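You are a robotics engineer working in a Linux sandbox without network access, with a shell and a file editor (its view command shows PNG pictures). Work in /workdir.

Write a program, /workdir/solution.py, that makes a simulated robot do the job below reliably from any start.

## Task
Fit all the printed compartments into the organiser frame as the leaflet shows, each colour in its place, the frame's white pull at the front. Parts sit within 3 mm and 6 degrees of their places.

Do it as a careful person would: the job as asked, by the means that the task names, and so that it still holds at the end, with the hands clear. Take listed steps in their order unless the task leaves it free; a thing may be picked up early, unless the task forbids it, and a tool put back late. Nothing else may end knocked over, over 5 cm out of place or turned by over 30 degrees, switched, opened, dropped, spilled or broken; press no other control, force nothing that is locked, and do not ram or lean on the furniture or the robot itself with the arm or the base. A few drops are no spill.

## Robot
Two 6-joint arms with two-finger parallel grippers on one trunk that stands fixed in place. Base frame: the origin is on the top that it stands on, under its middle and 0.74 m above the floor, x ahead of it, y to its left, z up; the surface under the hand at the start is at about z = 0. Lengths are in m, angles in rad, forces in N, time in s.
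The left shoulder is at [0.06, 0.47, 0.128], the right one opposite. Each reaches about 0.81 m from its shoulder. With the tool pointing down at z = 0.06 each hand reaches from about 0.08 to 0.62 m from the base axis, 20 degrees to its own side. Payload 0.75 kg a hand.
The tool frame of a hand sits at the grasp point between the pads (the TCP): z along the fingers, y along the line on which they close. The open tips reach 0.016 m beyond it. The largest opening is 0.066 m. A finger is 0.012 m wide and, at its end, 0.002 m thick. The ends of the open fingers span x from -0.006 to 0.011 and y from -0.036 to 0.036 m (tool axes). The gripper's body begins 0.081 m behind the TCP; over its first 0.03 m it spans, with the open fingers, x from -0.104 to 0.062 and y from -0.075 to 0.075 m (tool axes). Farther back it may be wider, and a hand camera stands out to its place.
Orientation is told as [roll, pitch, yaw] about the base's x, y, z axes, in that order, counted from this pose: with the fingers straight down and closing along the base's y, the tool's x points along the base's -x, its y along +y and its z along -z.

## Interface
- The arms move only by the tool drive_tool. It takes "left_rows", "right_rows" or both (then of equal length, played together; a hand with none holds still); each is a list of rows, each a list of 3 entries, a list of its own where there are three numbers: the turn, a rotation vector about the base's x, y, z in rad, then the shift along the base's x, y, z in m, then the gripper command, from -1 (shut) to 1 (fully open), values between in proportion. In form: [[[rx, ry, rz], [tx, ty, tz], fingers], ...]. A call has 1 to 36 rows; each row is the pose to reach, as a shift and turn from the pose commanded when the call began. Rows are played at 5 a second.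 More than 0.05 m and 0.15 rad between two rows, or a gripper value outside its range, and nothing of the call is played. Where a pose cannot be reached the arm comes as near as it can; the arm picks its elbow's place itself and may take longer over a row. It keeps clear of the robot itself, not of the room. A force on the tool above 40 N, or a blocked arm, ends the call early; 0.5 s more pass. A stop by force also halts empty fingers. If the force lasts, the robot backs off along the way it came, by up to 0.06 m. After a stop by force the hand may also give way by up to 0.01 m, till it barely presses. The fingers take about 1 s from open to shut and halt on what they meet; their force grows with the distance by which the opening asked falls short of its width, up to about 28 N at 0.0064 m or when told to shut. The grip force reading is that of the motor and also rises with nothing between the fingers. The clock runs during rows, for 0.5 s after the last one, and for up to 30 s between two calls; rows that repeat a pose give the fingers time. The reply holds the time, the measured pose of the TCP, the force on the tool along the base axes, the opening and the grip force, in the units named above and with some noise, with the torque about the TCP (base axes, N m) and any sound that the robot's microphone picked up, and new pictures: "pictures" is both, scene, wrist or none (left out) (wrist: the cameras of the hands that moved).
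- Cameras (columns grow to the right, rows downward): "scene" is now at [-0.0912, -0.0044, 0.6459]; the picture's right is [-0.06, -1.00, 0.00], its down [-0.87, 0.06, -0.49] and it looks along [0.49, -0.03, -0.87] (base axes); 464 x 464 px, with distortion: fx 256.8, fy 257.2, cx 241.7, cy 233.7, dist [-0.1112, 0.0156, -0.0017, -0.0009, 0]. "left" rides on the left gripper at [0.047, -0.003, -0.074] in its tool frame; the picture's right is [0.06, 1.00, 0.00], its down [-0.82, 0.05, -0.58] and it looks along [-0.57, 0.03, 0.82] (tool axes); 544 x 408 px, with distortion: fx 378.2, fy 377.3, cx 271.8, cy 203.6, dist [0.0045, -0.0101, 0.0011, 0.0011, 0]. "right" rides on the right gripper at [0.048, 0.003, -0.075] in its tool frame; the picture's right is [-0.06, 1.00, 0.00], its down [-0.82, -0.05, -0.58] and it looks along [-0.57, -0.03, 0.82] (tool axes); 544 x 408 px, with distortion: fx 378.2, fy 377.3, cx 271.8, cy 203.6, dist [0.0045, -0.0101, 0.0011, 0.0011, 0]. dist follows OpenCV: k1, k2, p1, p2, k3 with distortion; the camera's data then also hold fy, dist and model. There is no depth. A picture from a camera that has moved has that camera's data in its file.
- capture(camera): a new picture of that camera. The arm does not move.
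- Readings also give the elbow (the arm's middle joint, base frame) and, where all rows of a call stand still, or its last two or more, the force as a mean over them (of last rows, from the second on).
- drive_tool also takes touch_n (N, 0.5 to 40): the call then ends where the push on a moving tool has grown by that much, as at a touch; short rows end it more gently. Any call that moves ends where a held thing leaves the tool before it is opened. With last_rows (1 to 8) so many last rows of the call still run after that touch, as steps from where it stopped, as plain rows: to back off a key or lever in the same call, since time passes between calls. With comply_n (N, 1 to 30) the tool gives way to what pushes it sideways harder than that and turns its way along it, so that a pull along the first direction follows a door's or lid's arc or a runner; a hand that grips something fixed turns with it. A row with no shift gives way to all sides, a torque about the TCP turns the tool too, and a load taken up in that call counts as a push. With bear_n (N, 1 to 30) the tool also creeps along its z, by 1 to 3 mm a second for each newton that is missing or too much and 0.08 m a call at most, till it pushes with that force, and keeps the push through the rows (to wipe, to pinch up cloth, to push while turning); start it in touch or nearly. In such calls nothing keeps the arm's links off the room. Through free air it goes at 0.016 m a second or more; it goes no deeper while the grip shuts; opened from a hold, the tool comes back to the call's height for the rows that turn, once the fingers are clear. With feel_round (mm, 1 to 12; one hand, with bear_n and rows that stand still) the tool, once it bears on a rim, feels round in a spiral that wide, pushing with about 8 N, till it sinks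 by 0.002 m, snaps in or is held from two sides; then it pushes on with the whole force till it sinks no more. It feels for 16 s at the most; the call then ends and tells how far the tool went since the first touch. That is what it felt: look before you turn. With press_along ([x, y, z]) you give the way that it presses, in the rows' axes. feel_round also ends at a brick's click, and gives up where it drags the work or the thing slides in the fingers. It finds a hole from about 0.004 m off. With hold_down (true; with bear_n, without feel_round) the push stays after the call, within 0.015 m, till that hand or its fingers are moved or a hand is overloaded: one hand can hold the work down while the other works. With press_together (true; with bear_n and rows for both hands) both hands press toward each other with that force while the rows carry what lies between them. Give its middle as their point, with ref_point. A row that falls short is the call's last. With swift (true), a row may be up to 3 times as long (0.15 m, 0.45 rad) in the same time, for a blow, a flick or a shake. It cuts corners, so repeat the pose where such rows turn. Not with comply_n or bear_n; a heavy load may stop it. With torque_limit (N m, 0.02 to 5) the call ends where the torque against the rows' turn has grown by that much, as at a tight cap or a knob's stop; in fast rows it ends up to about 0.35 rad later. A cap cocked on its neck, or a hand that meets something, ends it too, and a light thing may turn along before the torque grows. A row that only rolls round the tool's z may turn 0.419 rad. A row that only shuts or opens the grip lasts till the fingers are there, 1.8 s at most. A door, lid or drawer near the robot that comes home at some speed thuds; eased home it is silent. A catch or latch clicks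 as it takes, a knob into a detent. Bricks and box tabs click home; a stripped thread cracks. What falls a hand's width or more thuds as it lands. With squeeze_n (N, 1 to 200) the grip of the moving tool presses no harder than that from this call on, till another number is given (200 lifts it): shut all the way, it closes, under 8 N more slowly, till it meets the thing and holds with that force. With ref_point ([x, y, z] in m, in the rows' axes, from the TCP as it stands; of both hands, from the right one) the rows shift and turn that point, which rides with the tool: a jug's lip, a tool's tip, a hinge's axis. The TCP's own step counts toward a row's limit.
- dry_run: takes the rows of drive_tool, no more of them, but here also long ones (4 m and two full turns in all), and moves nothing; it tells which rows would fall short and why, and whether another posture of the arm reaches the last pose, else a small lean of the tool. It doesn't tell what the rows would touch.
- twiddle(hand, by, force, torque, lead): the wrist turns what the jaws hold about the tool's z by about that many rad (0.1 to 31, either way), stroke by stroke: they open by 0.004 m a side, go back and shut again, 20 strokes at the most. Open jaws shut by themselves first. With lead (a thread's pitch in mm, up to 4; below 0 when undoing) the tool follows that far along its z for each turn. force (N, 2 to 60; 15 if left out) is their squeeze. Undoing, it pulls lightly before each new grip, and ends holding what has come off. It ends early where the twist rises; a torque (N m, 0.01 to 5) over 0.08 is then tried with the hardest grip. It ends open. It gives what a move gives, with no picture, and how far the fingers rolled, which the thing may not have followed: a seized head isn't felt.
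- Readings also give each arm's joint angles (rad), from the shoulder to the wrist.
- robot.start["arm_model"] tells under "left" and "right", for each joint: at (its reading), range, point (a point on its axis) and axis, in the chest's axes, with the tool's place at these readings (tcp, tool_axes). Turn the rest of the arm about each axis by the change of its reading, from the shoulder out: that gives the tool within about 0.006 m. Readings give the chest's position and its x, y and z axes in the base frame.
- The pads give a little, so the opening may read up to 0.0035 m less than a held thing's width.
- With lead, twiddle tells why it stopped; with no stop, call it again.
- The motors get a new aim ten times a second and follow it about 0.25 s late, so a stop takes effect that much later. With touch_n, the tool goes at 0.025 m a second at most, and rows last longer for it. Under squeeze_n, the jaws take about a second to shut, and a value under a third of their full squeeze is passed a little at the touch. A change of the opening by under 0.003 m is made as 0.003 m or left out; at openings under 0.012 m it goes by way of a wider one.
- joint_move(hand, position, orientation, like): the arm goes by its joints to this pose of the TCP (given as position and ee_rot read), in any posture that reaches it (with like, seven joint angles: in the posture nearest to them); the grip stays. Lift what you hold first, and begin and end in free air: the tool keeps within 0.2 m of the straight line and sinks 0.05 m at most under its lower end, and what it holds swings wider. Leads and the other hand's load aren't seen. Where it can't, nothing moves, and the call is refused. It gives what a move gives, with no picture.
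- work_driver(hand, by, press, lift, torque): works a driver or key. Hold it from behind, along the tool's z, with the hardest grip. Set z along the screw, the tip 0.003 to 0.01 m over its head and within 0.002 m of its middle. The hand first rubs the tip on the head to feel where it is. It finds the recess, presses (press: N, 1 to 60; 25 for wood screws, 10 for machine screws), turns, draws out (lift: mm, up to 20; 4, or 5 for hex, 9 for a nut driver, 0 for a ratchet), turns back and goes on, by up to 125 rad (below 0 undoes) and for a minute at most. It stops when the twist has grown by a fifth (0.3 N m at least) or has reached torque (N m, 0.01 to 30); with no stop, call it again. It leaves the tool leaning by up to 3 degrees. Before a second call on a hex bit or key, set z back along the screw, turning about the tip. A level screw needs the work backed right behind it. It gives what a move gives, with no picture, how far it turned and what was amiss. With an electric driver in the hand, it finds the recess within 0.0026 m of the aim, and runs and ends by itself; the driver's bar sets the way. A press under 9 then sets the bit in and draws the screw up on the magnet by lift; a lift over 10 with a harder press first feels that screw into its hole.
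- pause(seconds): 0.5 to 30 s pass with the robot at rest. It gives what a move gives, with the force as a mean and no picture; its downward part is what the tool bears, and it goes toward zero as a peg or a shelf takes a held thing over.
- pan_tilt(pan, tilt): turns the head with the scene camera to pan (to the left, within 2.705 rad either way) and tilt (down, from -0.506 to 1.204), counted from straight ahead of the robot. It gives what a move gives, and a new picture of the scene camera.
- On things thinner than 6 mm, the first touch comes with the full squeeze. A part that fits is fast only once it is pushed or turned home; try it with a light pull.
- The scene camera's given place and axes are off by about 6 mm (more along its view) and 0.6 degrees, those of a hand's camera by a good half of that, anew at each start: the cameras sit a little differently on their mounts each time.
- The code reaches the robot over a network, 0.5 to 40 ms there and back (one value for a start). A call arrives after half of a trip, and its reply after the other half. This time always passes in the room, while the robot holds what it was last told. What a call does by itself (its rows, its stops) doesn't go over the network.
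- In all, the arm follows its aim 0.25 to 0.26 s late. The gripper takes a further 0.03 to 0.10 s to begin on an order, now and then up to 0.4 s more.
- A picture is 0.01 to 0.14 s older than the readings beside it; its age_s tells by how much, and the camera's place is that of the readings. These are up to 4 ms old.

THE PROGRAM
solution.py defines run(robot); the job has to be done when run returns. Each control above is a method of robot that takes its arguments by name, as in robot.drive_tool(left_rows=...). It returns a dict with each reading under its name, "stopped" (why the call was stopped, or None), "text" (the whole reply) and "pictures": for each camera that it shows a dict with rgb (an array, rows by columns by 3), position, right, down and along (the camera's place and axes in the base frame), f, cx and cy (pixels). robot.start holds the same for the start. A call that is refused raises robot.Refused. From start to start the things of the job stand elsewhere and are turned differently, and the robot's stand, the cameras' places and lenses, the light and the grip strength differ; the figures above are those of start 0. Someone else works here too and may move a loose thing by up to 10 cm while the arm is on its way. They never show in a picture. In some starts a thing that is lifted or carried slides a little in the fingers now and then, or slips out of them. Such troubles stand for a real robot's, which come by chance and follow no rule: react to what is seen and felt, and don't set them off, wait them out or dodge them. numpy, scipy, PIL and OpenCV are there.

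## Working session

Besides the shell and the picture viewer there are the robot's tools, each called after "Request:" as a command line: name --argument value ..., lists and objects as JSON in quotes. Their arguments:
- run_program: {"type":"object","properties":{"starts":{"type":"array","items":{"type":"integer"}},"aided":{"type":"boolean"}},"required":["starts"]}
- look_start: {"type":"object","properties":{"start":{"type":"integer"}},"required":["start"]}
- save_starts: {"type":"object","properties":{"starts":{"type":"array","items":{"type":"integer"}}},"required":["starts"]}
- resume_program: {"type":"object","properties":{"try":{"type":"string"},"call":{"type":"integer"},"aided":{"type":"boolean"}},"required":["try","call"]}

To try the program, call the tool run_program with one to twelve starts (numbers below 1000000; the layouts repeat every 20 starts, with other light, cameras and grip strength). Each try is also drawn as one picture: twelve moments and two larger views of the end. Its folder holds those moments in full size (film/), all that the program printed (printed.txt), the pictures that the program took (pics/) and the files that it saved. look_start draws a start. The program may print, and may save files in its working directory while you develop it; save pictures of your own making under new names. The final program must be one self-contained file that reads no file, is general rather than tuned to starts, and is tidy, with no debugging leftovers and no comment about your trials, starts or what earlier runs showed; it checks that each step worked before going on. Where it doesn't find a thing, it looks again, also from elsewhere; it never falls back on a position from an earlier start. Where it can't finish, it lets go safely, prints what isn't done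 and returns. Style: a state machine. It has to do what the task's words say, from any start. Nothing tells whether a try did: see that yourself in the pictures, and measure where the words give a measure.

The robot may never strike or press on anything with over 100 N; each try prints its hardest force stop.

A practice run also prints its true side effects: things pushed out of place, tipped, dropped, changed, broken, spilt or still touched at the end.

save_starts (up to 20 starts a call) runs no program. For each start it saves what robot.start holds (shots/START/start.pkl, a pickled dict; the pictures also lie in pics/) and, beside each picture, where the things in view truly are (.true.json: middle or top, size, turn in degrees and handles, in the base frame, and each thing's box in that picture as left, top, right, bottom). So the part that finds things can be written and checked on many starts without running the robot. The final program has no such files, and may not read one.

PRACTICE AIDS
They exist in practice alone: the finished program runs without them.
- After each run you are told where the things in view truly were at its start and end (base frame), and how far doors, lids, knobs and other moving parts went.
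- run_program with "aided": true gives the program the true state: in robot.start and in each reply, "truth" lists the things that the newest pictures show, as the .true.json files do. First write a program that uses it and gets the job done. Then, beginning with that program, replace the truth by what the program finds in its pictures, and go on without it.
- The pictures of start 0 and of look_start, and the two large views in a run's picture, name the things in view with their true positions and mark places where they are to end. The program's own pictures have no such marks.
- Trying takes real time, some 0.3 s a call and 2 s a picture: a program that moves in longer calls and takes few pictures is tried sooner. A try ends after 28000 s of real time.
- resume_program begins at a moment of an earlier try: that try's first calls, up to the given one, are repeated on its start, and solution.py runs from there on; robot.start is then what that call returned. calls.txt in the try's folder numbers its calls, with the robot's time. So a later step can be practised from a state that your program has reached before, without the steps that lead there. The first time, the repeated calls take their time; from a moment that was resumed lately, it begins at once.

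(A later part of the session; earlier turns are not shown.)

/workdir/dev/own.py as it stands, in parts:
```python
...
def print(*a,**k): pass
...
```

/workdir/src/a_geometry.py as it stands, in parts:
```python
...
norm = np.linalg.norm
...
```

Request:
run_program --starts '[210,211,212,213,214,215,216,217,218,219,220,225]'

```text
start 210: the program ran to its end; ended at 367 s after 153 calls; force stops 0; side effects: none; picture: runs/027_start210/film.png
truly, at the start (base frame, m): organiser frame middle [0.355, -0.081, 0.014], turned -87.0 degrees; corner compartment middle [0.411, 0.286, 0.028], turned 6.0 degrees; long compartment middle [0.443, -0.363, 0.028], turned -88.0 degrees; square compartment middle [0.23, -0.284, 0.028], turned -80.0 degrees; double compartment middle [0.45, 0.128, 0.028], turned -60.0 degrees; double compartment middle [0.336, -0.311, 0.028], turned 2.0 degrees; double compartment middle [0.246, 0.145, 0.028], turned 6.0 degrees; square compartment middle [0.33, 0.134, 0.028], turned -90.0 degrees; square compartment middle [0.233, -0.374, 0.028], turned -93.0 degrees; corner compartment middle [0.34, -0.428, 0.028], turned -88.0 degrees; square compartment middle [0.23, 0.284, 0.028], turned -80.0 degrees; square compartment middle [0.312, 0.243, 0.028], turned -74.0 degrees; parts board middle [0.343, 0.216, 0.005], turned -84.0 degrees; parts board middle [0.338, -0.366, 0.005], turned -88.0 degrees; leaflet middle [0.625, -0.065, 0.133], turned -90.0 degrees
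truly, at the end (base frame, m): organiser frame middle [0.266, -0.058, 0.014], turned -89.0 degrees; corner compartment middle [0.316, 0.01, 0.027], turned -89.0 degrees; long compartment middle [0.34, -0.101, 0.027], turned -89.0 degrees; square compartment middle [0.204, -0.014, 0.027], turned -89.0 degrees; double compartment middle [0.271, -0.058, 0.027], turned -89.0 degrees; double compartment middle [0.296, -0.125, 0.027], turned 91.0 degrees; double compartment middle [0.224, 0.032, 0.027], turned 91.0 degrees; square compartment middle [0.248, -0.014, 0.027], turned -89.0 degrees; square compartment middle [0.251, -0.103, 0.027], turned -88.0 degrees; corner compartment middle [0.228, -0.127, 0.027], turned -88.0 degrees; square compartment middle [0.294, -0.013, 0.027], turned -89.0 degrees; square compartment middle [0.204, -0.059, 0.027], turned -88.0 degrees; parts board middle [0.338, -0.366, 0.005], turned -88.0 degrees; parts board middle [0.343, 0.216, 0.005], turned -84.0 degrees
grip: the blue part is not where it was
All compartments are fitted.

start 211: the program ran to its end; ended at 354 s after 150 calls; force stops 0; side effects: none; picture: runs/027_start211/film.png
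truly, at the start (base frame, m): organiser frame middle [0.373, 0.063, 0.014], turned -87.0 degrees; corner compartment middle [0.448, 0.434, 0.028], turned 5.0 degrees; long compartment middle [0.482, -0.209, 0.028], turned -87.0 degrees; square compartment middle [0.286, -0.149, 0.028], turned 149.0 degrees; double compartment middle [0.457, 0.296, 0.028], turned 50.0 degrees; double compartment middle [0.374, -0.159, 0.028], turned 3.0 degrees; double compartment middle [0.28, 0.296, 0.028], turned 5.0 degrees; square compartment middle [0.364, 0.283, 0.028], turned -91.0 degrees; square compartment middle [0.272, -0.223, 0.028], turned -92.0 degrees; corner compartment middle [0.38, -0.275, 0.028], turned -87.0 degrees; square compartment middle [0.267, 0.435, 0.028], turned -81.0 degrees; square compartment middle [0.348, 0.392, 0.028], turned -75.0 degrees; parts board middle [0.377, -0.213, 0.005], turned -87.0 degrees; parts board middle [0.379, 0.365, 0.005], turned -85.0 degrees; leaflet middle [0.667, 0.078, 0.133], turned -91.0 degrees
truly, at the end (base frame, m): organiser frame middle [0.28, 0.051, 0.014], turned -90.0 degrees; corner compartment middle [0.332, 0.119, 0.027], turned -90.0 degrees; long compartment middle [0.353, 0.006, 0.027], turned -90.0 degrees; square compartment middle [0.219, 0.096, 0.027], turned 180.0 degrees; double compartment middle [0.287, 0.052, 0.027], turned -90.0 degrees; double compartment middle [0.309, -0.017, 0.027], turned 90.0 degrees; double compartment middle [0.241, 0.141, 0.027], turned 90.0 degrees; square compartment middle [0.264, 0.097, 0.027], turned -90.0 degrees; square compartment middle [0.264, 0.006, 0.027], turned -90.0 degrees; corner compartment middle [0.241, -0.016, 0.027], turned -90.0 degrees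; square compartment middle [0.309, 0.097, 0.027], turned 180.0 degrees; square compartment middle [0.219, 0.051, 0.027], turned -90.0 degrees; parts board middle [0.379, 0.365, 0.005], turned -85.0 degrees; parts board middle [0.377, -0.213, 0.005], turned -87.0 degrees
All compartments are fitted.

start 212: the program ran to its end; ended at 375 s after 157 calls; force stops 0; side effects: none; picture: runs/027_start212/film.png
truly, at the start (base frame, m): organiser frame middle [0.411, 0.087, 0.014], turned -91.0 degrees; corner compartment middle [0.484, 0.438, 0.028], turned 1.0 degrees; long compartment middle [0.477, -0.2, 0.028], turned -89.0 degrees; square compartment middle [0.266, -0.118, 0.028], turned -81.0 degrees; double compartment middle [0.484, 0.318, 0.028], turned -161.0 degrees; double compartment middle [0.371, -0.147, 0.028], turned 1.0 degrees; double compartment middle [0.307, 0.296, 0.028], turned 18.0 degrees; square compartment middle [0.39, 0.295, 0.028], turned -95.0 degrees; square compartment middle [0.267, -0.208, 0.028], turned -94.0 degrees; corner compartment middle [0.373, -0.264, 0.028], turned -89.0 degrees; square compartment middle [0.289, 0.424, 0.028], turned 95.0 degrees; square compartment middle [0.382, 0.405, 0.028], turned -79.0 degrees; parts board middle [0.372, -0.202, 0.005], turned -89.0 degrees; parts board middle [0.41, 0.375, 0.005], turned -89.0 degrees; leaflet middle [0.67, 0.01, 0.133], turned -88.0 degrees
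truly, at the end (base frame, m): organiser frame middle [0.287, 0.058, 0.014], turned -88.0 degrees; corner compartment middle [0.336, 0.127, 0.027], turned -89.0 degrees; long compartment middle [0.362, 0.015, 0.027], turned -88.0 degrees; square compartment middle [0.225, 0.102, 0.027], turned -88.0 degrees; double compartment middle [0.294, 0.058, 0.027], turned 92.0 degrees; double compartment middle [0.318, -0.009, 0.027], turned 92.0 degrees; double compartment middle [0.246, 0.147, 0.027], turned 92.0 degrees; square compartment middle [0.27, 0.103, 0.027], turned -178.0 degrees; square compartment middle [0.272, 0.013, 0.027], turned -89.0 degrees; corner compartment middle [0.25, -0.01, 0.027], turned -88.0 degrees; square compartment middle [0.315, 0.104, 0.027], turned 1.0 degrees; square compartment middle [0.226, 0.056, 0.027], turned -88.0 degrees; parts board middle [0.41, 0.375, 0.005], turned -89.0 degrees; parts board middle [0.372, -0.202, 0.005], turned -89.0 degrees
All compartments are fitted.

start 213: the program ran to its end; ended at 347 s after 149 calls; force stops 0; side effects: none; picture: runs/027_start213/film.png
truly, at the start (base frame, m): organiser frame middle [0.347, 0.036, 0.014], turned -100.0 degrees; corner compartment middle [0.43, 0.385, 0.028], turned 2.0 degrees; long compartment middle [0.429, -0.305, 0.028], turned -102.0 degrees; square compartment middle [0.242, -0.165, 0.028], turned 2.0 degrees; double compartment middle [0.444, 0.243, 0.028], turned -88.0 degrees; double compartment middle [0.317, -0.229, 0.028], turned 173.0 degrees; double compartment middle [0.254, 0.258, 0.028], turned 2.0 degrees; square compartment middle [0.354, 0.223, 0.028], turned 11.0 degrees; square compartment middle [0.222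, -0.265, 0.028], turned -107.0 degrees; corner compartment middle [0.313, -0.343, 0.028], turned -102.0 degrees; square compartment middle [0.249, 0.397, 0.028], turned -84.0 degrees; square compartment middle [0.337, 0.363, 0.028], turned 170.0 degrees; leaflet middle [0.625, 0.035, 0.133], turned -90.0 degrees; parts board middle [0.326, -0.283, 0.005], turned -102.0 degrees; parts board middle [0.357, 0.321, 0.005], turned -88.0 degrees
truly, at the end (base frame, m): organiser frame middle [0.277, 0.006, 0.014], turned -88.0 degrees; corner compartment middle [0.325, 0.076, 0.027], turned -88.0 degrees; long compartment middle [0.353, -0.036, 0.027], turned -88.0 degrees; square compartment middle [0.214, 0.049, 0.027], turned 1.0 degrees; double compartment middle [0.284, 0.006, 0.027], turned -88.0 degrees; double compartment middle [0.309, -0.06, 0.027], turned -88.0 degrees; double compartment middle [0.235, 0.095, 0.027], turned 93.0 degrees; square compartment middle [0.26, 0.05, 0.027], turned 3.0 degrees; square compartment middle [0.263, -0.039, 0.027], turned -88.0 degrees; corner compartment middle [0.241, -0.063, 0.027], turned -87.0 degrees; square compartment middle [0.304, 0.052, 0.027], turned -178.0 degrees; square compartment middle [0.216, 0.003, 0.027], turned -178.0 degrees; parts board middle [0.357, 0.321, 0.005], turned -88.0 degrees; parts board middle [0.326, -0.283, 0.005], turned -102.0 degrees
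All compartments are fitted.

start 214: the program ran to its end; ended at 352 s after 150 calls; force stops 0; side effects: none; picture: runs/027_start214/film.png
truly, at the start (base frame, m): organiser frame middle [0.366, 0.031, 0.014], turned -94.0 degrees; corner compartment middle [0.407, 0.388, 0.028], turned 5.0 degrees; long compartment middle [0.451, -0.261, 0.028], turned -93.0 degrees; square compartment middle [0.246, -0.165, 0.028], turned -85.0 degrees; double compartment middle [0.429, 0.247, 0.028], turned -85.0 degrees; double compartment middle [0.349, -0.2, 0.028], turned -3.0 degrees; double compartment middle [0.238, 0.252, 0.028], turned 5.0 degrees; square compartment middle [0.303, 0.237, 0.028], turned -149.0 degrees; square compartment middle [0.241, -0.255, 0.028], turned -98.0 degrees; corner compartment middle [0.343, -0.317, 0.028], turned -93.0 degrees; square compartment middle [0.224, 0.379, 0.028], turned 62.0 degrees; square compartment middle [0.307, 0.348, 0.028], turned -75.0 degrees; parts board middle [0.347, -0.255, 0.005], turned -93.0 degrees; parts board middle [0.337, 0.32, 0.005], turned -85.0 degrees; leaflet middle [0.626, -0.004, 0.133], turned -91.0 degrees
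truly, at the end (base frame, m): organiser frame middle [0.273, 0.015, 0.014], turned -89.0 degrees; corner compartment middle [0.323, 0.084, 0.027], turned -89.0 degrees; long compartment middle [0.348, -0.029, 0.027], turned -89.0 degrees; square compartment middle [0.211, 0.06, 0.027], turned -88.0 degrees; double compartment middle [0.279, 0.015, 0.027], turned -89.0 degrees; double compartment middle [0.303, -0.053, 0.027], turned 91.0 degrees; double compartment middle [0.233, 0.105, 0.027], turned 91.0 degrees; square compartment middle [0.257, 0.059, 0.027], turned -89.0 degrees; square compartment middle [0.257, -0.03, 0.027], turned -88.0 degrees; corner compartment middle [0.235, -0.053, 0.027], turned -89.0 degrees; square compartment middle [0.301, 0.06, 0.027], turned 0.0 degrees; square compartment middle [0.212, 0.015, 0.027], turned -89.0 degrees; parts board middle [0.337, 0.32, 0.005], turned -85.0 degrees; parts board middle [0.347, -0.255, 0.005], turned -93.0 degrees
All compartments are fitted.

start 215: the program ran to its end; ended at 393 s after 163 calls; force stops 0; side effects: none; picture: runs/027_start215/film.png
truly, at the start (base frame, m): organiser frame middle [0.381, 0.071, 0.014], turned -85.0 degrees; corner compartment middle [0.436, 0.42, 0.028], turned 130.0 degrees; long compartment middle [0.428, -0.211, 0.028], turned -92.0 degrees; square compartment middle [0.221, -0.12, 0.028], turned -84.0 degrees; double compartment middle [0.429, 0.287, 0.028], turned -95.0 degrees; double compartment middle [0.325, -0.153, 0.028], turned -2.0 degrees; double compartment middle [0.222, 0.335, 0.028], turned -164.0 degrees; square compartment middle [0.323, 0.296, 0.028], turned -101.0 degrees; square compartment middle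 [0.218, -0.21, 0.028], turned -97.0 degrees; corner compartment middle [0.321, -0.27, 0.028], turned -92.0 degrees; square compartment middle [0.245, 0.445, 0.028], turned -3.0 degrees; square compartment middle [0.325, 0.406, 0.028], turned -85.0 degrees; parts board middle [0.351, 0.374, 0.005], turned -95.0 degrees; parts board middle [0.323, -0.208, 0.005], turned -92.0 degrees; leaflet middle [0.625, 0.085, 0.133], turned -90.0 degrees
truly, at the end (base frame, m): organiser frame middle [0.283, 0.046, 0.014], turned -91.0 degrees; corner compartment middle [0.334, 0.113, 0.027], turned -91.0 degrees; long compartment middle [0.356, 0.0, 0.027], turned -90.0 degrees; square compartment middle [0.222, 0.091, 0.027], turned -91.0 degrees; double compartment middle [0.289, 0.045, 0.027], turned -90.0 degrees; double compartment middle [0.311, -0.021, 0.027], turned 89.0 degrees; double compartment middle [0.245, 0.136, 0.027], turned -91.0 degrees; square compartment middle [0.267, 0.09, 0.027], turned 179.0 degrees; square compartment middle [0.267, 0.001, 0.027], turned -91.0 degrees; corner compartment middle [0.243, -0.021, 0.027], turned -91.0 degrees; square compartment middle [0.312, 0.091, 0.027], turned -91.0 degrees; square compartment middle [0.222, 0.046, 0.027], turned -91.0 degrees; parts board middle [0.351, 0.374, 0.005], turned -95.0 degrees; parts board middle [0.323, -0.208, 0.005], turned -92.0 degrees
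All compartments are fitted.

start 216: the program ran to its end; ended at 408 s after 168 calls; force stops 0; side effects: none; picture: runs/027_start216/film.png
truly, at the start (base frame, m): organiser frame middle [0.411, -0.021, 0.014], turned -100.0 degrees; corner compartment middle [0.456, 0.369, 0.028], turned 100.0 degrees; long compartment middle [0.487, -0.311, 0.028], turned -81.0 degrees; square compartment middle [0.288, -0.267, 0.028], turned 82.0 degrees; double compartment middle [0.49, 0.204, 0.028], turned -85.0 degrees; double compartment middle [0.375, -0.273, 0.028], turned 9.0 degrees; double compartment middle [0.299, 0.206, 0.028], turned 5.0 degrees; square compartment middle [0.367, 0.2, 0.028], turned -115.0 degrees; square compartment middle [0.281, -0.349, 0.028], turned -86.0 degrees; corner compartment middle [0.393, -0.414, 0.028], turned -169.0 degrees; square compartment middle [0.286, 0.345, 0.028], turned -81.0 degrees; square compartment middle [0.367, 0.303, 0.028], turned -75.0 degrees; parts board middle [0.383, -0.327, 0.005], turned -81.0 degrees; parts board middle [0.398, 0.276, 0.005], turned -85.0 degrees; leaflet middle [0.675, -0.015, 0.133], turned -90.0 degrees
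truly, at the end (base frame, m): organiser frame middle [0.281, -0.022, 0.014], turned -90.0 degrees; corner compartment middle [0.333, 0.046, 0.027], turned -90.0 degrees; long compartment middle [0.355, -0.068, 0.027], turned -90.0 degrees; square compartment middle [0.221, 0.024, 0.027], turned 90.0 degrees; double compartment middle [0.288, -0.022, 0.027], turned -90.0 degrees; double compartment middle [0.31, -0.089, 0.027], turned 90.0 degrees; double compartment middle [0.242, 0.068, 0.027], turned 90.0 degrees; square compartment middle [0.265, 0.023, 0.027], turned -179.0 degrees; square compartment middle [0.265, -0.067, 0.027], turned -90.0 degrees; corner compartment middle [0.242, -0.09, 0.027], turned -91.0 degrees; square compartment middle [0.31, 0.023, 0.027], turned -90.0 degrees; square compartment middle [0.22, -0.022, 0.027], turned -90.0 degrees; parts board middle [0.383, -0.327, 0.005], turned -81.0 degrees; parts board middle [0.398, 0.276, 0.005], turned -85.0 degrees
grip: the purple part is not where it was
All compartments are fitted.

start 217: the program ran to its end; ended at 364 s after 156 calls; force stops 0; side effects: none; picture: runs/027_start217/film.png
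truly, at the start (base frame, m): organiser frame middle [0.315, 0.076, 0.014], turned -92.0 degrees; corner compartment middle [0.413, 0.414, 0.028], turned -3.0 degrees; long compartment middle [0.442, -0.228, 0.028], turned -95.0 degrees; square compartment middle [0.24, -0.124, 0.028], turned -87.0 degrees; double compartment middle [0.415, 0.272, 0.028], turned -93.0 degrees; double compartment middle [0.327, -0.163, 0.028], turned -24.0 degrees; double compartment middle [0.227, 0.302, 0.028], turned -3.0 degrees; square compartment middle [0.318, 0.288, 0.028], turned -45.0 degrees; square compartment middle [0.232, -0.214, 0.028], turned -100.0 degrees; corner compartment middle [0.332, -0.28, 0.028], turned -95.0 degrees; square compartment middle [0.234, 0.442, 0.028], turned -89.0 degrees; square compartment middle [0.308, 0.388, 0.028], turned -83.0 degrees; parts board middle [0.337, -0.218, 0.005], turned -95.0 degrees; parts board middle [0.335, 0.356, 0.005], turned -93.0 degrees; leaflet middle [0.625, 0.085, 0.133], turned -90.0 degrees
truly, at the end (base frame, m): organiser frame middle [0.289, 0.052, 0.014], turned -91.0 degrees; corner compartment middle [0.342, 0.119, 0.027], turned -91.0 degrees; long compartment middle [0.361, 0.005, 0.027], turned -92.0 degrees; square compartment middle [0.228, 0.099, 0.027], turned -91.0 degrees; double compartment middle [0.295, 0.052, 0.027], turned -92.0 degrees; double compartment middle [0.316, -0.016, 0.027], turned -91.0 degrees; double compartment middle [0.251, 0.143, 0.027], turned 88.0 degrees; square compartment middle [0.274, 0.098, 0.027], turned -91.0 degrees; square compartment middle [0.272, 0.008, 0.027], turned -91.0 degrees; corner compartment middle [0.247, -0.014, 0.027], turned -91.0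 degrees; square compartment middle [0.318, 0.097, 0.027], turned 179.0 degrees; square compartment middle [0.227, 0.053, 0.027], turned -91.0 degrees; parts board middle [0.335, 0.356, 0.005], turned -93.0 degrees; parts board middle [0.337, -0.218, 0.005], turned -95.0 degrees
All compartments are fitted.

start 218: the program ran to its end; ended at 404 s after 164 calls; force stops 0; side effects: none; picture: runs/027_start218/film.png
truly, at the start (base frame, m): organiser frame middle [0.371, 0.0, 0.014], turned 180.0 degrees; corner compartment middle [0.42, 0.332, 0.028], turned 0.0 degrees; long compartment middle [0.441, -0.319, 0.028], turned -95.0 degrees; square compartment middle [0.238, -0.218, 0.028], turned -87.0 degrees; double compartment middle [0.43, 0.19, 0.028], turned -90.0 degrees; double compartment middle [0.341, -0.256, 0.028], turned -5.0 degrees; double compartment middle [0.24, 0.21, 0.028], turned 0.0 degrees; square compartment middle [0.323, 0.19, 0.028], turned -96.0 degrees; square compartment middle [0.231, -0.307, 0.028], turned -100.0 degrees; corner compartment middle [0.335, -0.392, 0.028], turned -131.0 degrees; square compartment middle [0.245, 0.338, 0.028], turned -1.0 degrees; square compartment middle [0.317, 0.3, 0.028], turned -80.0 degrees; parts board middle [0.336, -0.311, 0.005], turned -95.0 degrees; parts board middle [0.345, 0.27, 0.005], turned -90.0 degrees; leaflet middle [0.623, 0.008, 0.133], turned -87.0 degrees
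truly, at the end (base frame, m): organiser frame middle [0.263, -0.015, 0.014], turned -91.0 degrees; corner compartment middle [0.316, 0.053, 0.027], turned -91.0 degrees; long compartment middle [0.337, -0.06, 0.027], turned -91.0 degrees; square compartment middle [0.202, 0.031, 0.027], turned -92.0 degrees; double compartment middle [0.269, -0.015, 0.027], turned -91.0 degrees; double compartment middle [0.291, -0.083, 0.027], turned 90.0 degrees; double compartment middle [0.225, 0.076, 0.027], turned 88.0 degrees; square compartment middle [0.248, 0.03, 0.027], turned -91.0 degrees; square compartment middle [0.246, -0.059, 0.027], turned -90.0 degrees; corner compartment middle [0.223, -0.081, 0.027], turned -91.0 degrees; square compartment middle [0.293, 0.03, 0.027], turned -1.0 degrees; square compartment middle [0.202, -0.014, 0.027], turned -91.0 degrees; parts board middle [0.336, -0.311, 0.005], turned -95.0 degrees; parts board middle [0.345, 0.27, 0.005], turned -90.0 degrees
grip: the orange part is not where it was
All compartments are fitted.

start 219: the program ran to its end; ended at 346 s after 148 calls; force stops 0; side effects: none; picture: runs/027_start219/film.png
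truly, at the start (base frame, m): organiser frame middle [0.312, -0.01, 0.014], turned -91.0 degrees; corner compartment middle [0.435, 0.334, 0.028], turned -3.0 degrees; long compartment middle [0.438, -0.29, 0.028], turned -81.0 degrees; square compartment middle [0.217, -0.256, 0.028], turned 37.0 degrees; double compartment middle [0.438, 0.192, 0.028], turned -93.0 degrees; double compartment middle [0.326, -0.251, 0.028], turned 9.0 degrees; double compartment middle [0.249, 0.22, 0.028], turned -3.0 degrees; square compartment middle [0.331, 0.196, 0.028], turned -99.0 degrees; square compartment middle [0.231, -0.326, 0.028], turned -86.0 degrees; corner compartment middle [0.343, -0.367, 0.028], turned -81.0 degrees; square compartment middle [0.245, 0.329, 0.028], turned 133.0 degrees; square compartment middle [0.33, 0.307, 0.028], turned -83.0 degrees; parts board middle [0.334, -0.305, 0.005], turned -81.0 degrees; parts board middle [0.357, 0.275, 0.005], turned -93.0 degrees; leaflet middle [0.625, -0.015, 0.133], turned -90.0 degrees
truly, at the end (base frame, m): organiser frame middle [0.282, -0.011, 0.014], turned -93.0 degrees; corner compartment middle [0.337, 0.055, 0.027], turned -93.0 degrees; long compartment middle [0.354, -0.059, 0.027], turned -93.0 degrees; square compartment middle [0.224, 0.037, 0.027], turned -3.0 degrees; double compartment middle [0.289, -0.011, 0.027], turned -93.0 degrees; double compartment middle [0.308, -0.079, 0.027], turned 87.0 degrees; double compartment middle [0.248, 0.082, 0.027], turned 87.0 degrees; square compartment middle [0.268, 0.035, 0.027], turned -92.0 degrees; square compartment middle [0.264, -0.054, 0.027], turned -93.0 degrees; corner compartment middle [0.24, -0.076, 0.027], turned -93.0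 degrees; square compartment middle [0.313, 0.034, 0.027], turned 87.0 degrees; square compartment middle [0.221, -0.008, 0.027], turned -93.0 degrees; parts board middle [0.334, -0.305, 0.005], turned -81.0 degrees; parts board middle [0.357, 0.275, 0.005], turned -93.0 degrees
All compartments are fitted.

start 220: the program ran to its end; ended at 380 s after 163 calls; force stops 0; side effects: none; picture: runs/027_start220/film.png
truly, at the start (base frame, m): organiser frame middle [0.376, -0.045, 0.014], turned -90.0 degrees; corner compartment middle [0.412, 0.293, 0.028], turned 2.0 degrees; long compartment middle [0.438, -0.354, 0.028], turned -91.0 degrees; square compartment middle [0.229, -0.265, 0.028], turned -83.0 degrees; double compartment middle [0.447, 0.174, 0.028], turned 142.0 degrees; double compartment middle [0.338, -0.284, 0.028], turned -28.0 degrees; double compartment middle [0.237, 0.164, 0.028], turned 2.0 degrees; square compartment middle [0.321, 0.147, 0.028], turned -94.0 degrees; square compartment middle [0.228, -0.355, 0.028], turned -96.0 degrees; corner compartment middle [0.331, -0.414, 0.028], turned -91.0 degrees; square compartment middle [0.232, 0.32, 0.028], turned 28.0 degrees; square compartment middle [0.31, 0.257, 0.028], turned -78.0 degrees; parts board middle [0.333, -0.352, 0.005], turned -91.0 degrees; parts board middle [0.34, 0.228, 0.005], turned -88.0 degrees; leaflet middle [0.625, -0.065, 0.133], turned -90.0 degrees
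truly, at the end (base frame, m): organiser frame middle [0.268, -0.028, 0.014], turned -89.0 degrees; corner compartment middle [0.318, 0.041, 0.027], turned -89.0 degrees; long compartment middle [0.343, -0.071, 0.027], turned -89.0 degrees; square compartment middle [0.206, 0.016, 0.027], turned -89.0 degrees; double compartment middle [0.275, -0.027, 0.027], turned 91.0 degrees; double compartment middle [0.299, -0.095, 0.027], turned 91.0 degrees; double compartment middle [0.227, 0.061, 0.027], turned 91.0 degrees; square compartment middle [0.251, 0.016, 0.027], turned -89.0 degrees; square compartment middle [0.253, -0.072, 0.027], turned -89.0 degrees; corner compartment middle [0.231, -0.096, 0.027], turned -89.0 degrees; square compartment middle [0.296, 0.018, 0.027], turned 1.0 degrees; square compartment middle [0.206, -0.029, 0.027], turned -88.0 degrees; parts board middle [0.333, -0.352, 0.005], turned -91.0 degrees; parts board middle [0.34, 0.228, 0.005], turned -88.0 degrees
All compartments are fitted.

start 225: the program ran to its end; ended at 386 s after 163 calls; force stops 0; side effects: none; picture: runs/027_start225/film.png
truly, at the start (base frame, m): organiser frame middle [0.405, -0.015, 0.014], turned -90.0 degrees; corner compartment middle [0.47, 0.332, 0.028], turned 5.0 degrees; long compartment middle [0.486, -0.283, 0.028], turned -82.0 degrees; square compartment middle [0.266, -0.229, 0.028], turned -74.0 degrees; double compartment middle [0.509, 0.204, 0.028], turned 102.0 degrees; double compartment middle [0.374, -0.244, 0.028], turned 8.0 degrees; double compartment middle [0.301, 0.196, 0.028], turned 5.0 degrees; square compartment middle [0.386, 0.194, 0.028], turned 76.0 degrees; square compartment middle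 [0.279, -0.318, 0.028], turned -87.0 degrees; corner compartment middle [0.391, -0.36, 0.028], turned -82.0 degrees; square compartment middle [0.3, 0.34, 0.028], turned -85.0 degrees; square compartment middle [0.37, 0.292, 0.028], turned -75.0 degrees; parts board middle [0.382, -0.298, 0.005], turned -82.0 degrees; parts board middle [0.4, 0.264, 0.005], turned -85.0 degrees; leaflet middle [0.675, -0.015, 0.133], turned -90.0 degrees
truly, at the end (base frame, m): organiser frame middle [0.266, -0.013, 0.014], turned -92.0 degrees; corner compartment middle [0.319, 0.054, 0.027], turned -92.0 degrees; long compartment middle [0.338, -0.06, 0.027], turned -92.0 degrees; square compartment middle [0.206, 0.034, 0.027], turned -92.0 degrees; double compartment middle [0.272, -0.013, 0.027], turned 89.0 degrees; double compartment middle [0.293, -0.081, 0.027], turned 88.0 degrees; double compartment middle [0.23, 0.078, 0.027], turned 89.0 degrees; square compartment middle [0.251, 0.033, 0.027], turned -2.0 degrees; square compartment middle [0.248, -0.057, 0.027], turned -2.0 degrees; corner compartment middle [0.225, -0.079, 0.027], turned -92.0 degrees; square compartment middle [0.296, 0.032, 0.027], turned -92.0 degrees; square compartment middle [0.205, -0.012, 0.027], turned -92.0 degrees; parts board middle [0.382, -0.298, 0.005], turned -82.0 degrees; parts board middle [0.4, 0.264, 0.005], turned -85.0 degrees
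grip: the orange part is not where it was
All compartments are fitted.
```

```bash
cd /workdir && cat > dev/check_end.py <<'E'
import sys, numpy as np
NAMES="orange teal yellowR red blue white green purple grey yellowL pink".split()
# box middles in the frame's box axes (frame at -90 deg), mm; the frame's box includes the pull
P=45.; off=6.
REF=np.array([(45+off,67.5),(67.5+off,-45),(-67.5+off,45),(0+off,0),(22.5+off,-67.5),(-45+off,90),(-22.5+off,45),(-22.5+off,-45),(-45+off,-67.5),(22.5+off,45),(-67.5+off,0)])
SYM=[360,180,90,180,180,180,90,90,360,90,90]
for line in sys.stdin:
    if not line.strip(): continue
    v=line.split(); s=v[0]; a=np.array(v[1:],float).reshape(12,3)
    t=np.radians(a[0,2]+90); R=np.array([[np.cos(t),np.sin(t)],[-np.sin(t),np.cos(t)]])
    loc=(a[1:,:2]-a[0,:2])@R.T
    d=np.linalg.norm(loc-REF,axis=1)
    sw=loc.copy(); sw[[2,9]]=sw[[9,2]]; d2=np.linalg.norm(sw-REF,axis=1)
    d=d if d.max()<d2.max() else d2
    dy=[abs((y-a[0,2]+k/2)%k-k/2) for y,k in zip(a[1:,2],SYM)]
    print(s,'frame %.0f'%a[0,2],'worst %.1f mm (%s)'%(d.max(),NAMES[d.argmax()]),'worst %.0f deg'%max(dy))
E
python3 dev/check_end.py <<'E'
210 266 -58 -89 316 10 -89 340 -101 -89 204 -14 -89 271 -58 -89 296 -125 91 224 32 91 248 -14 -89 251 -103 -88 228 -127 -88 294 -13 -89 204 -59 -88
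211 280 51 -90 332 119 -90 353 6 -90 219 96 180 287 52 -90 309 -17 90 241 141 90 264 97 -90 264 6 -90 241 -16 -90 309 97 180 219 51 -90
212 287 58 -88 336 127 -89 362 15 -88 225 102 -88 294 58 92 318 -9 92 246 147 92 270 103 -178 272 13 -89 250 -10 -88 315 104 1 226 56 -88
213 277 6 -88 325 76 -88 353 -36 -88 214 49 1 284 6 -88 309 -60 -88 235 95 93 260 50 3 263 -39 -88 241 -63 -87 304 52 -178 216 3 -178
214 273 15 -89 323 84 -89 348 -29 -89 211 60 -88 279 15 -89 303 -53 91 233 105 91 257 59 -89 257 -30 -88 235 -53 -89 301 60 0 212 15 -89
215 283 46 -91 334 113 -91 356 0 -90 222 91 -91 289 45 -90 311 -21 89 245 136 -91 267 90 179 267 1 -91 243 -21 -91 312 91 -91 222 46 -91
216 281 -22 -90 333 46 -90 355 -68 -90 221 24 90 288 -22 -90 310 -89 90 242 68 90 265 23 -179 265 -67 -90 242 -90 -91 310 23 -90 220 -22 -90
217 289 52 -91 342 119 -91 361 5 -92 228 99 -91 295 52 -92 316 -16 -91 251 143 88 274 98 -91 272 8 -91 247 -14 -91 318 97 179 227 53 -91
218 263 -15 -91 316 53 -91 337 -60 -91 202 31 -92 269 -15 -91 291 -83 90 225 76 88 248 30 -91 246 -59 -90 223 -81 -91 293 30 -1 202 -14 -91
219 282 -11 -93 337 55 -93 354 -59 -93 224 37 -3 289 -11 -93 308 -79 87 248 82 87 268 35 -92 264 -54 -93 240 -76 -93 313 34 87 221 -8 -93
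220 268 -28 -89 318 41 -89 343 -71 -89 206 16 -89 275 -27 91 299 -95 91 227 61 91 251 16 -89 253 -72 -89 231 -96 -89 296 18 1 206 -29 -88
225 266 -13 -92 319 54 -92 338 -60 -92 206 34 -92 272 -13 89 293 -81 88 230 78 89 251 33 -2 248 -57 -2 225 -79 -92 296 32 -92 205 -12 -92
E
```

```text
210 frame -89 worst 1.6 mm (white) worst 1 deg
211 frame -90 worst 1.4 mm (red) worst 0 deg
212 frame -88 worst 1.6 mm (yellowR) worst 1 deg
213 frame -88 worst 1.3 mm (blue) worst 1 deg
214 frame -89 worst 1.5 mm (green) worst 1 deg
215 frame -91 worst 1.3 mm (purple) worst 1 deg
216 frame -90 worst 1.8 mm (yellowR) worst 1 deg
217 frame -91 worst 2.0 mm (grey) worst 1 deg
218 frame -91 worst 1.8 mm (teal) worst 1 deg
219 frame -93 worst 1.6 mm (yellowL) worst 1 deg
220 frame -89 worst 1.5 mm (purple) worst 1 deg
225 frame -92 worst 1.4 mm (orange) worst 1 deg
```

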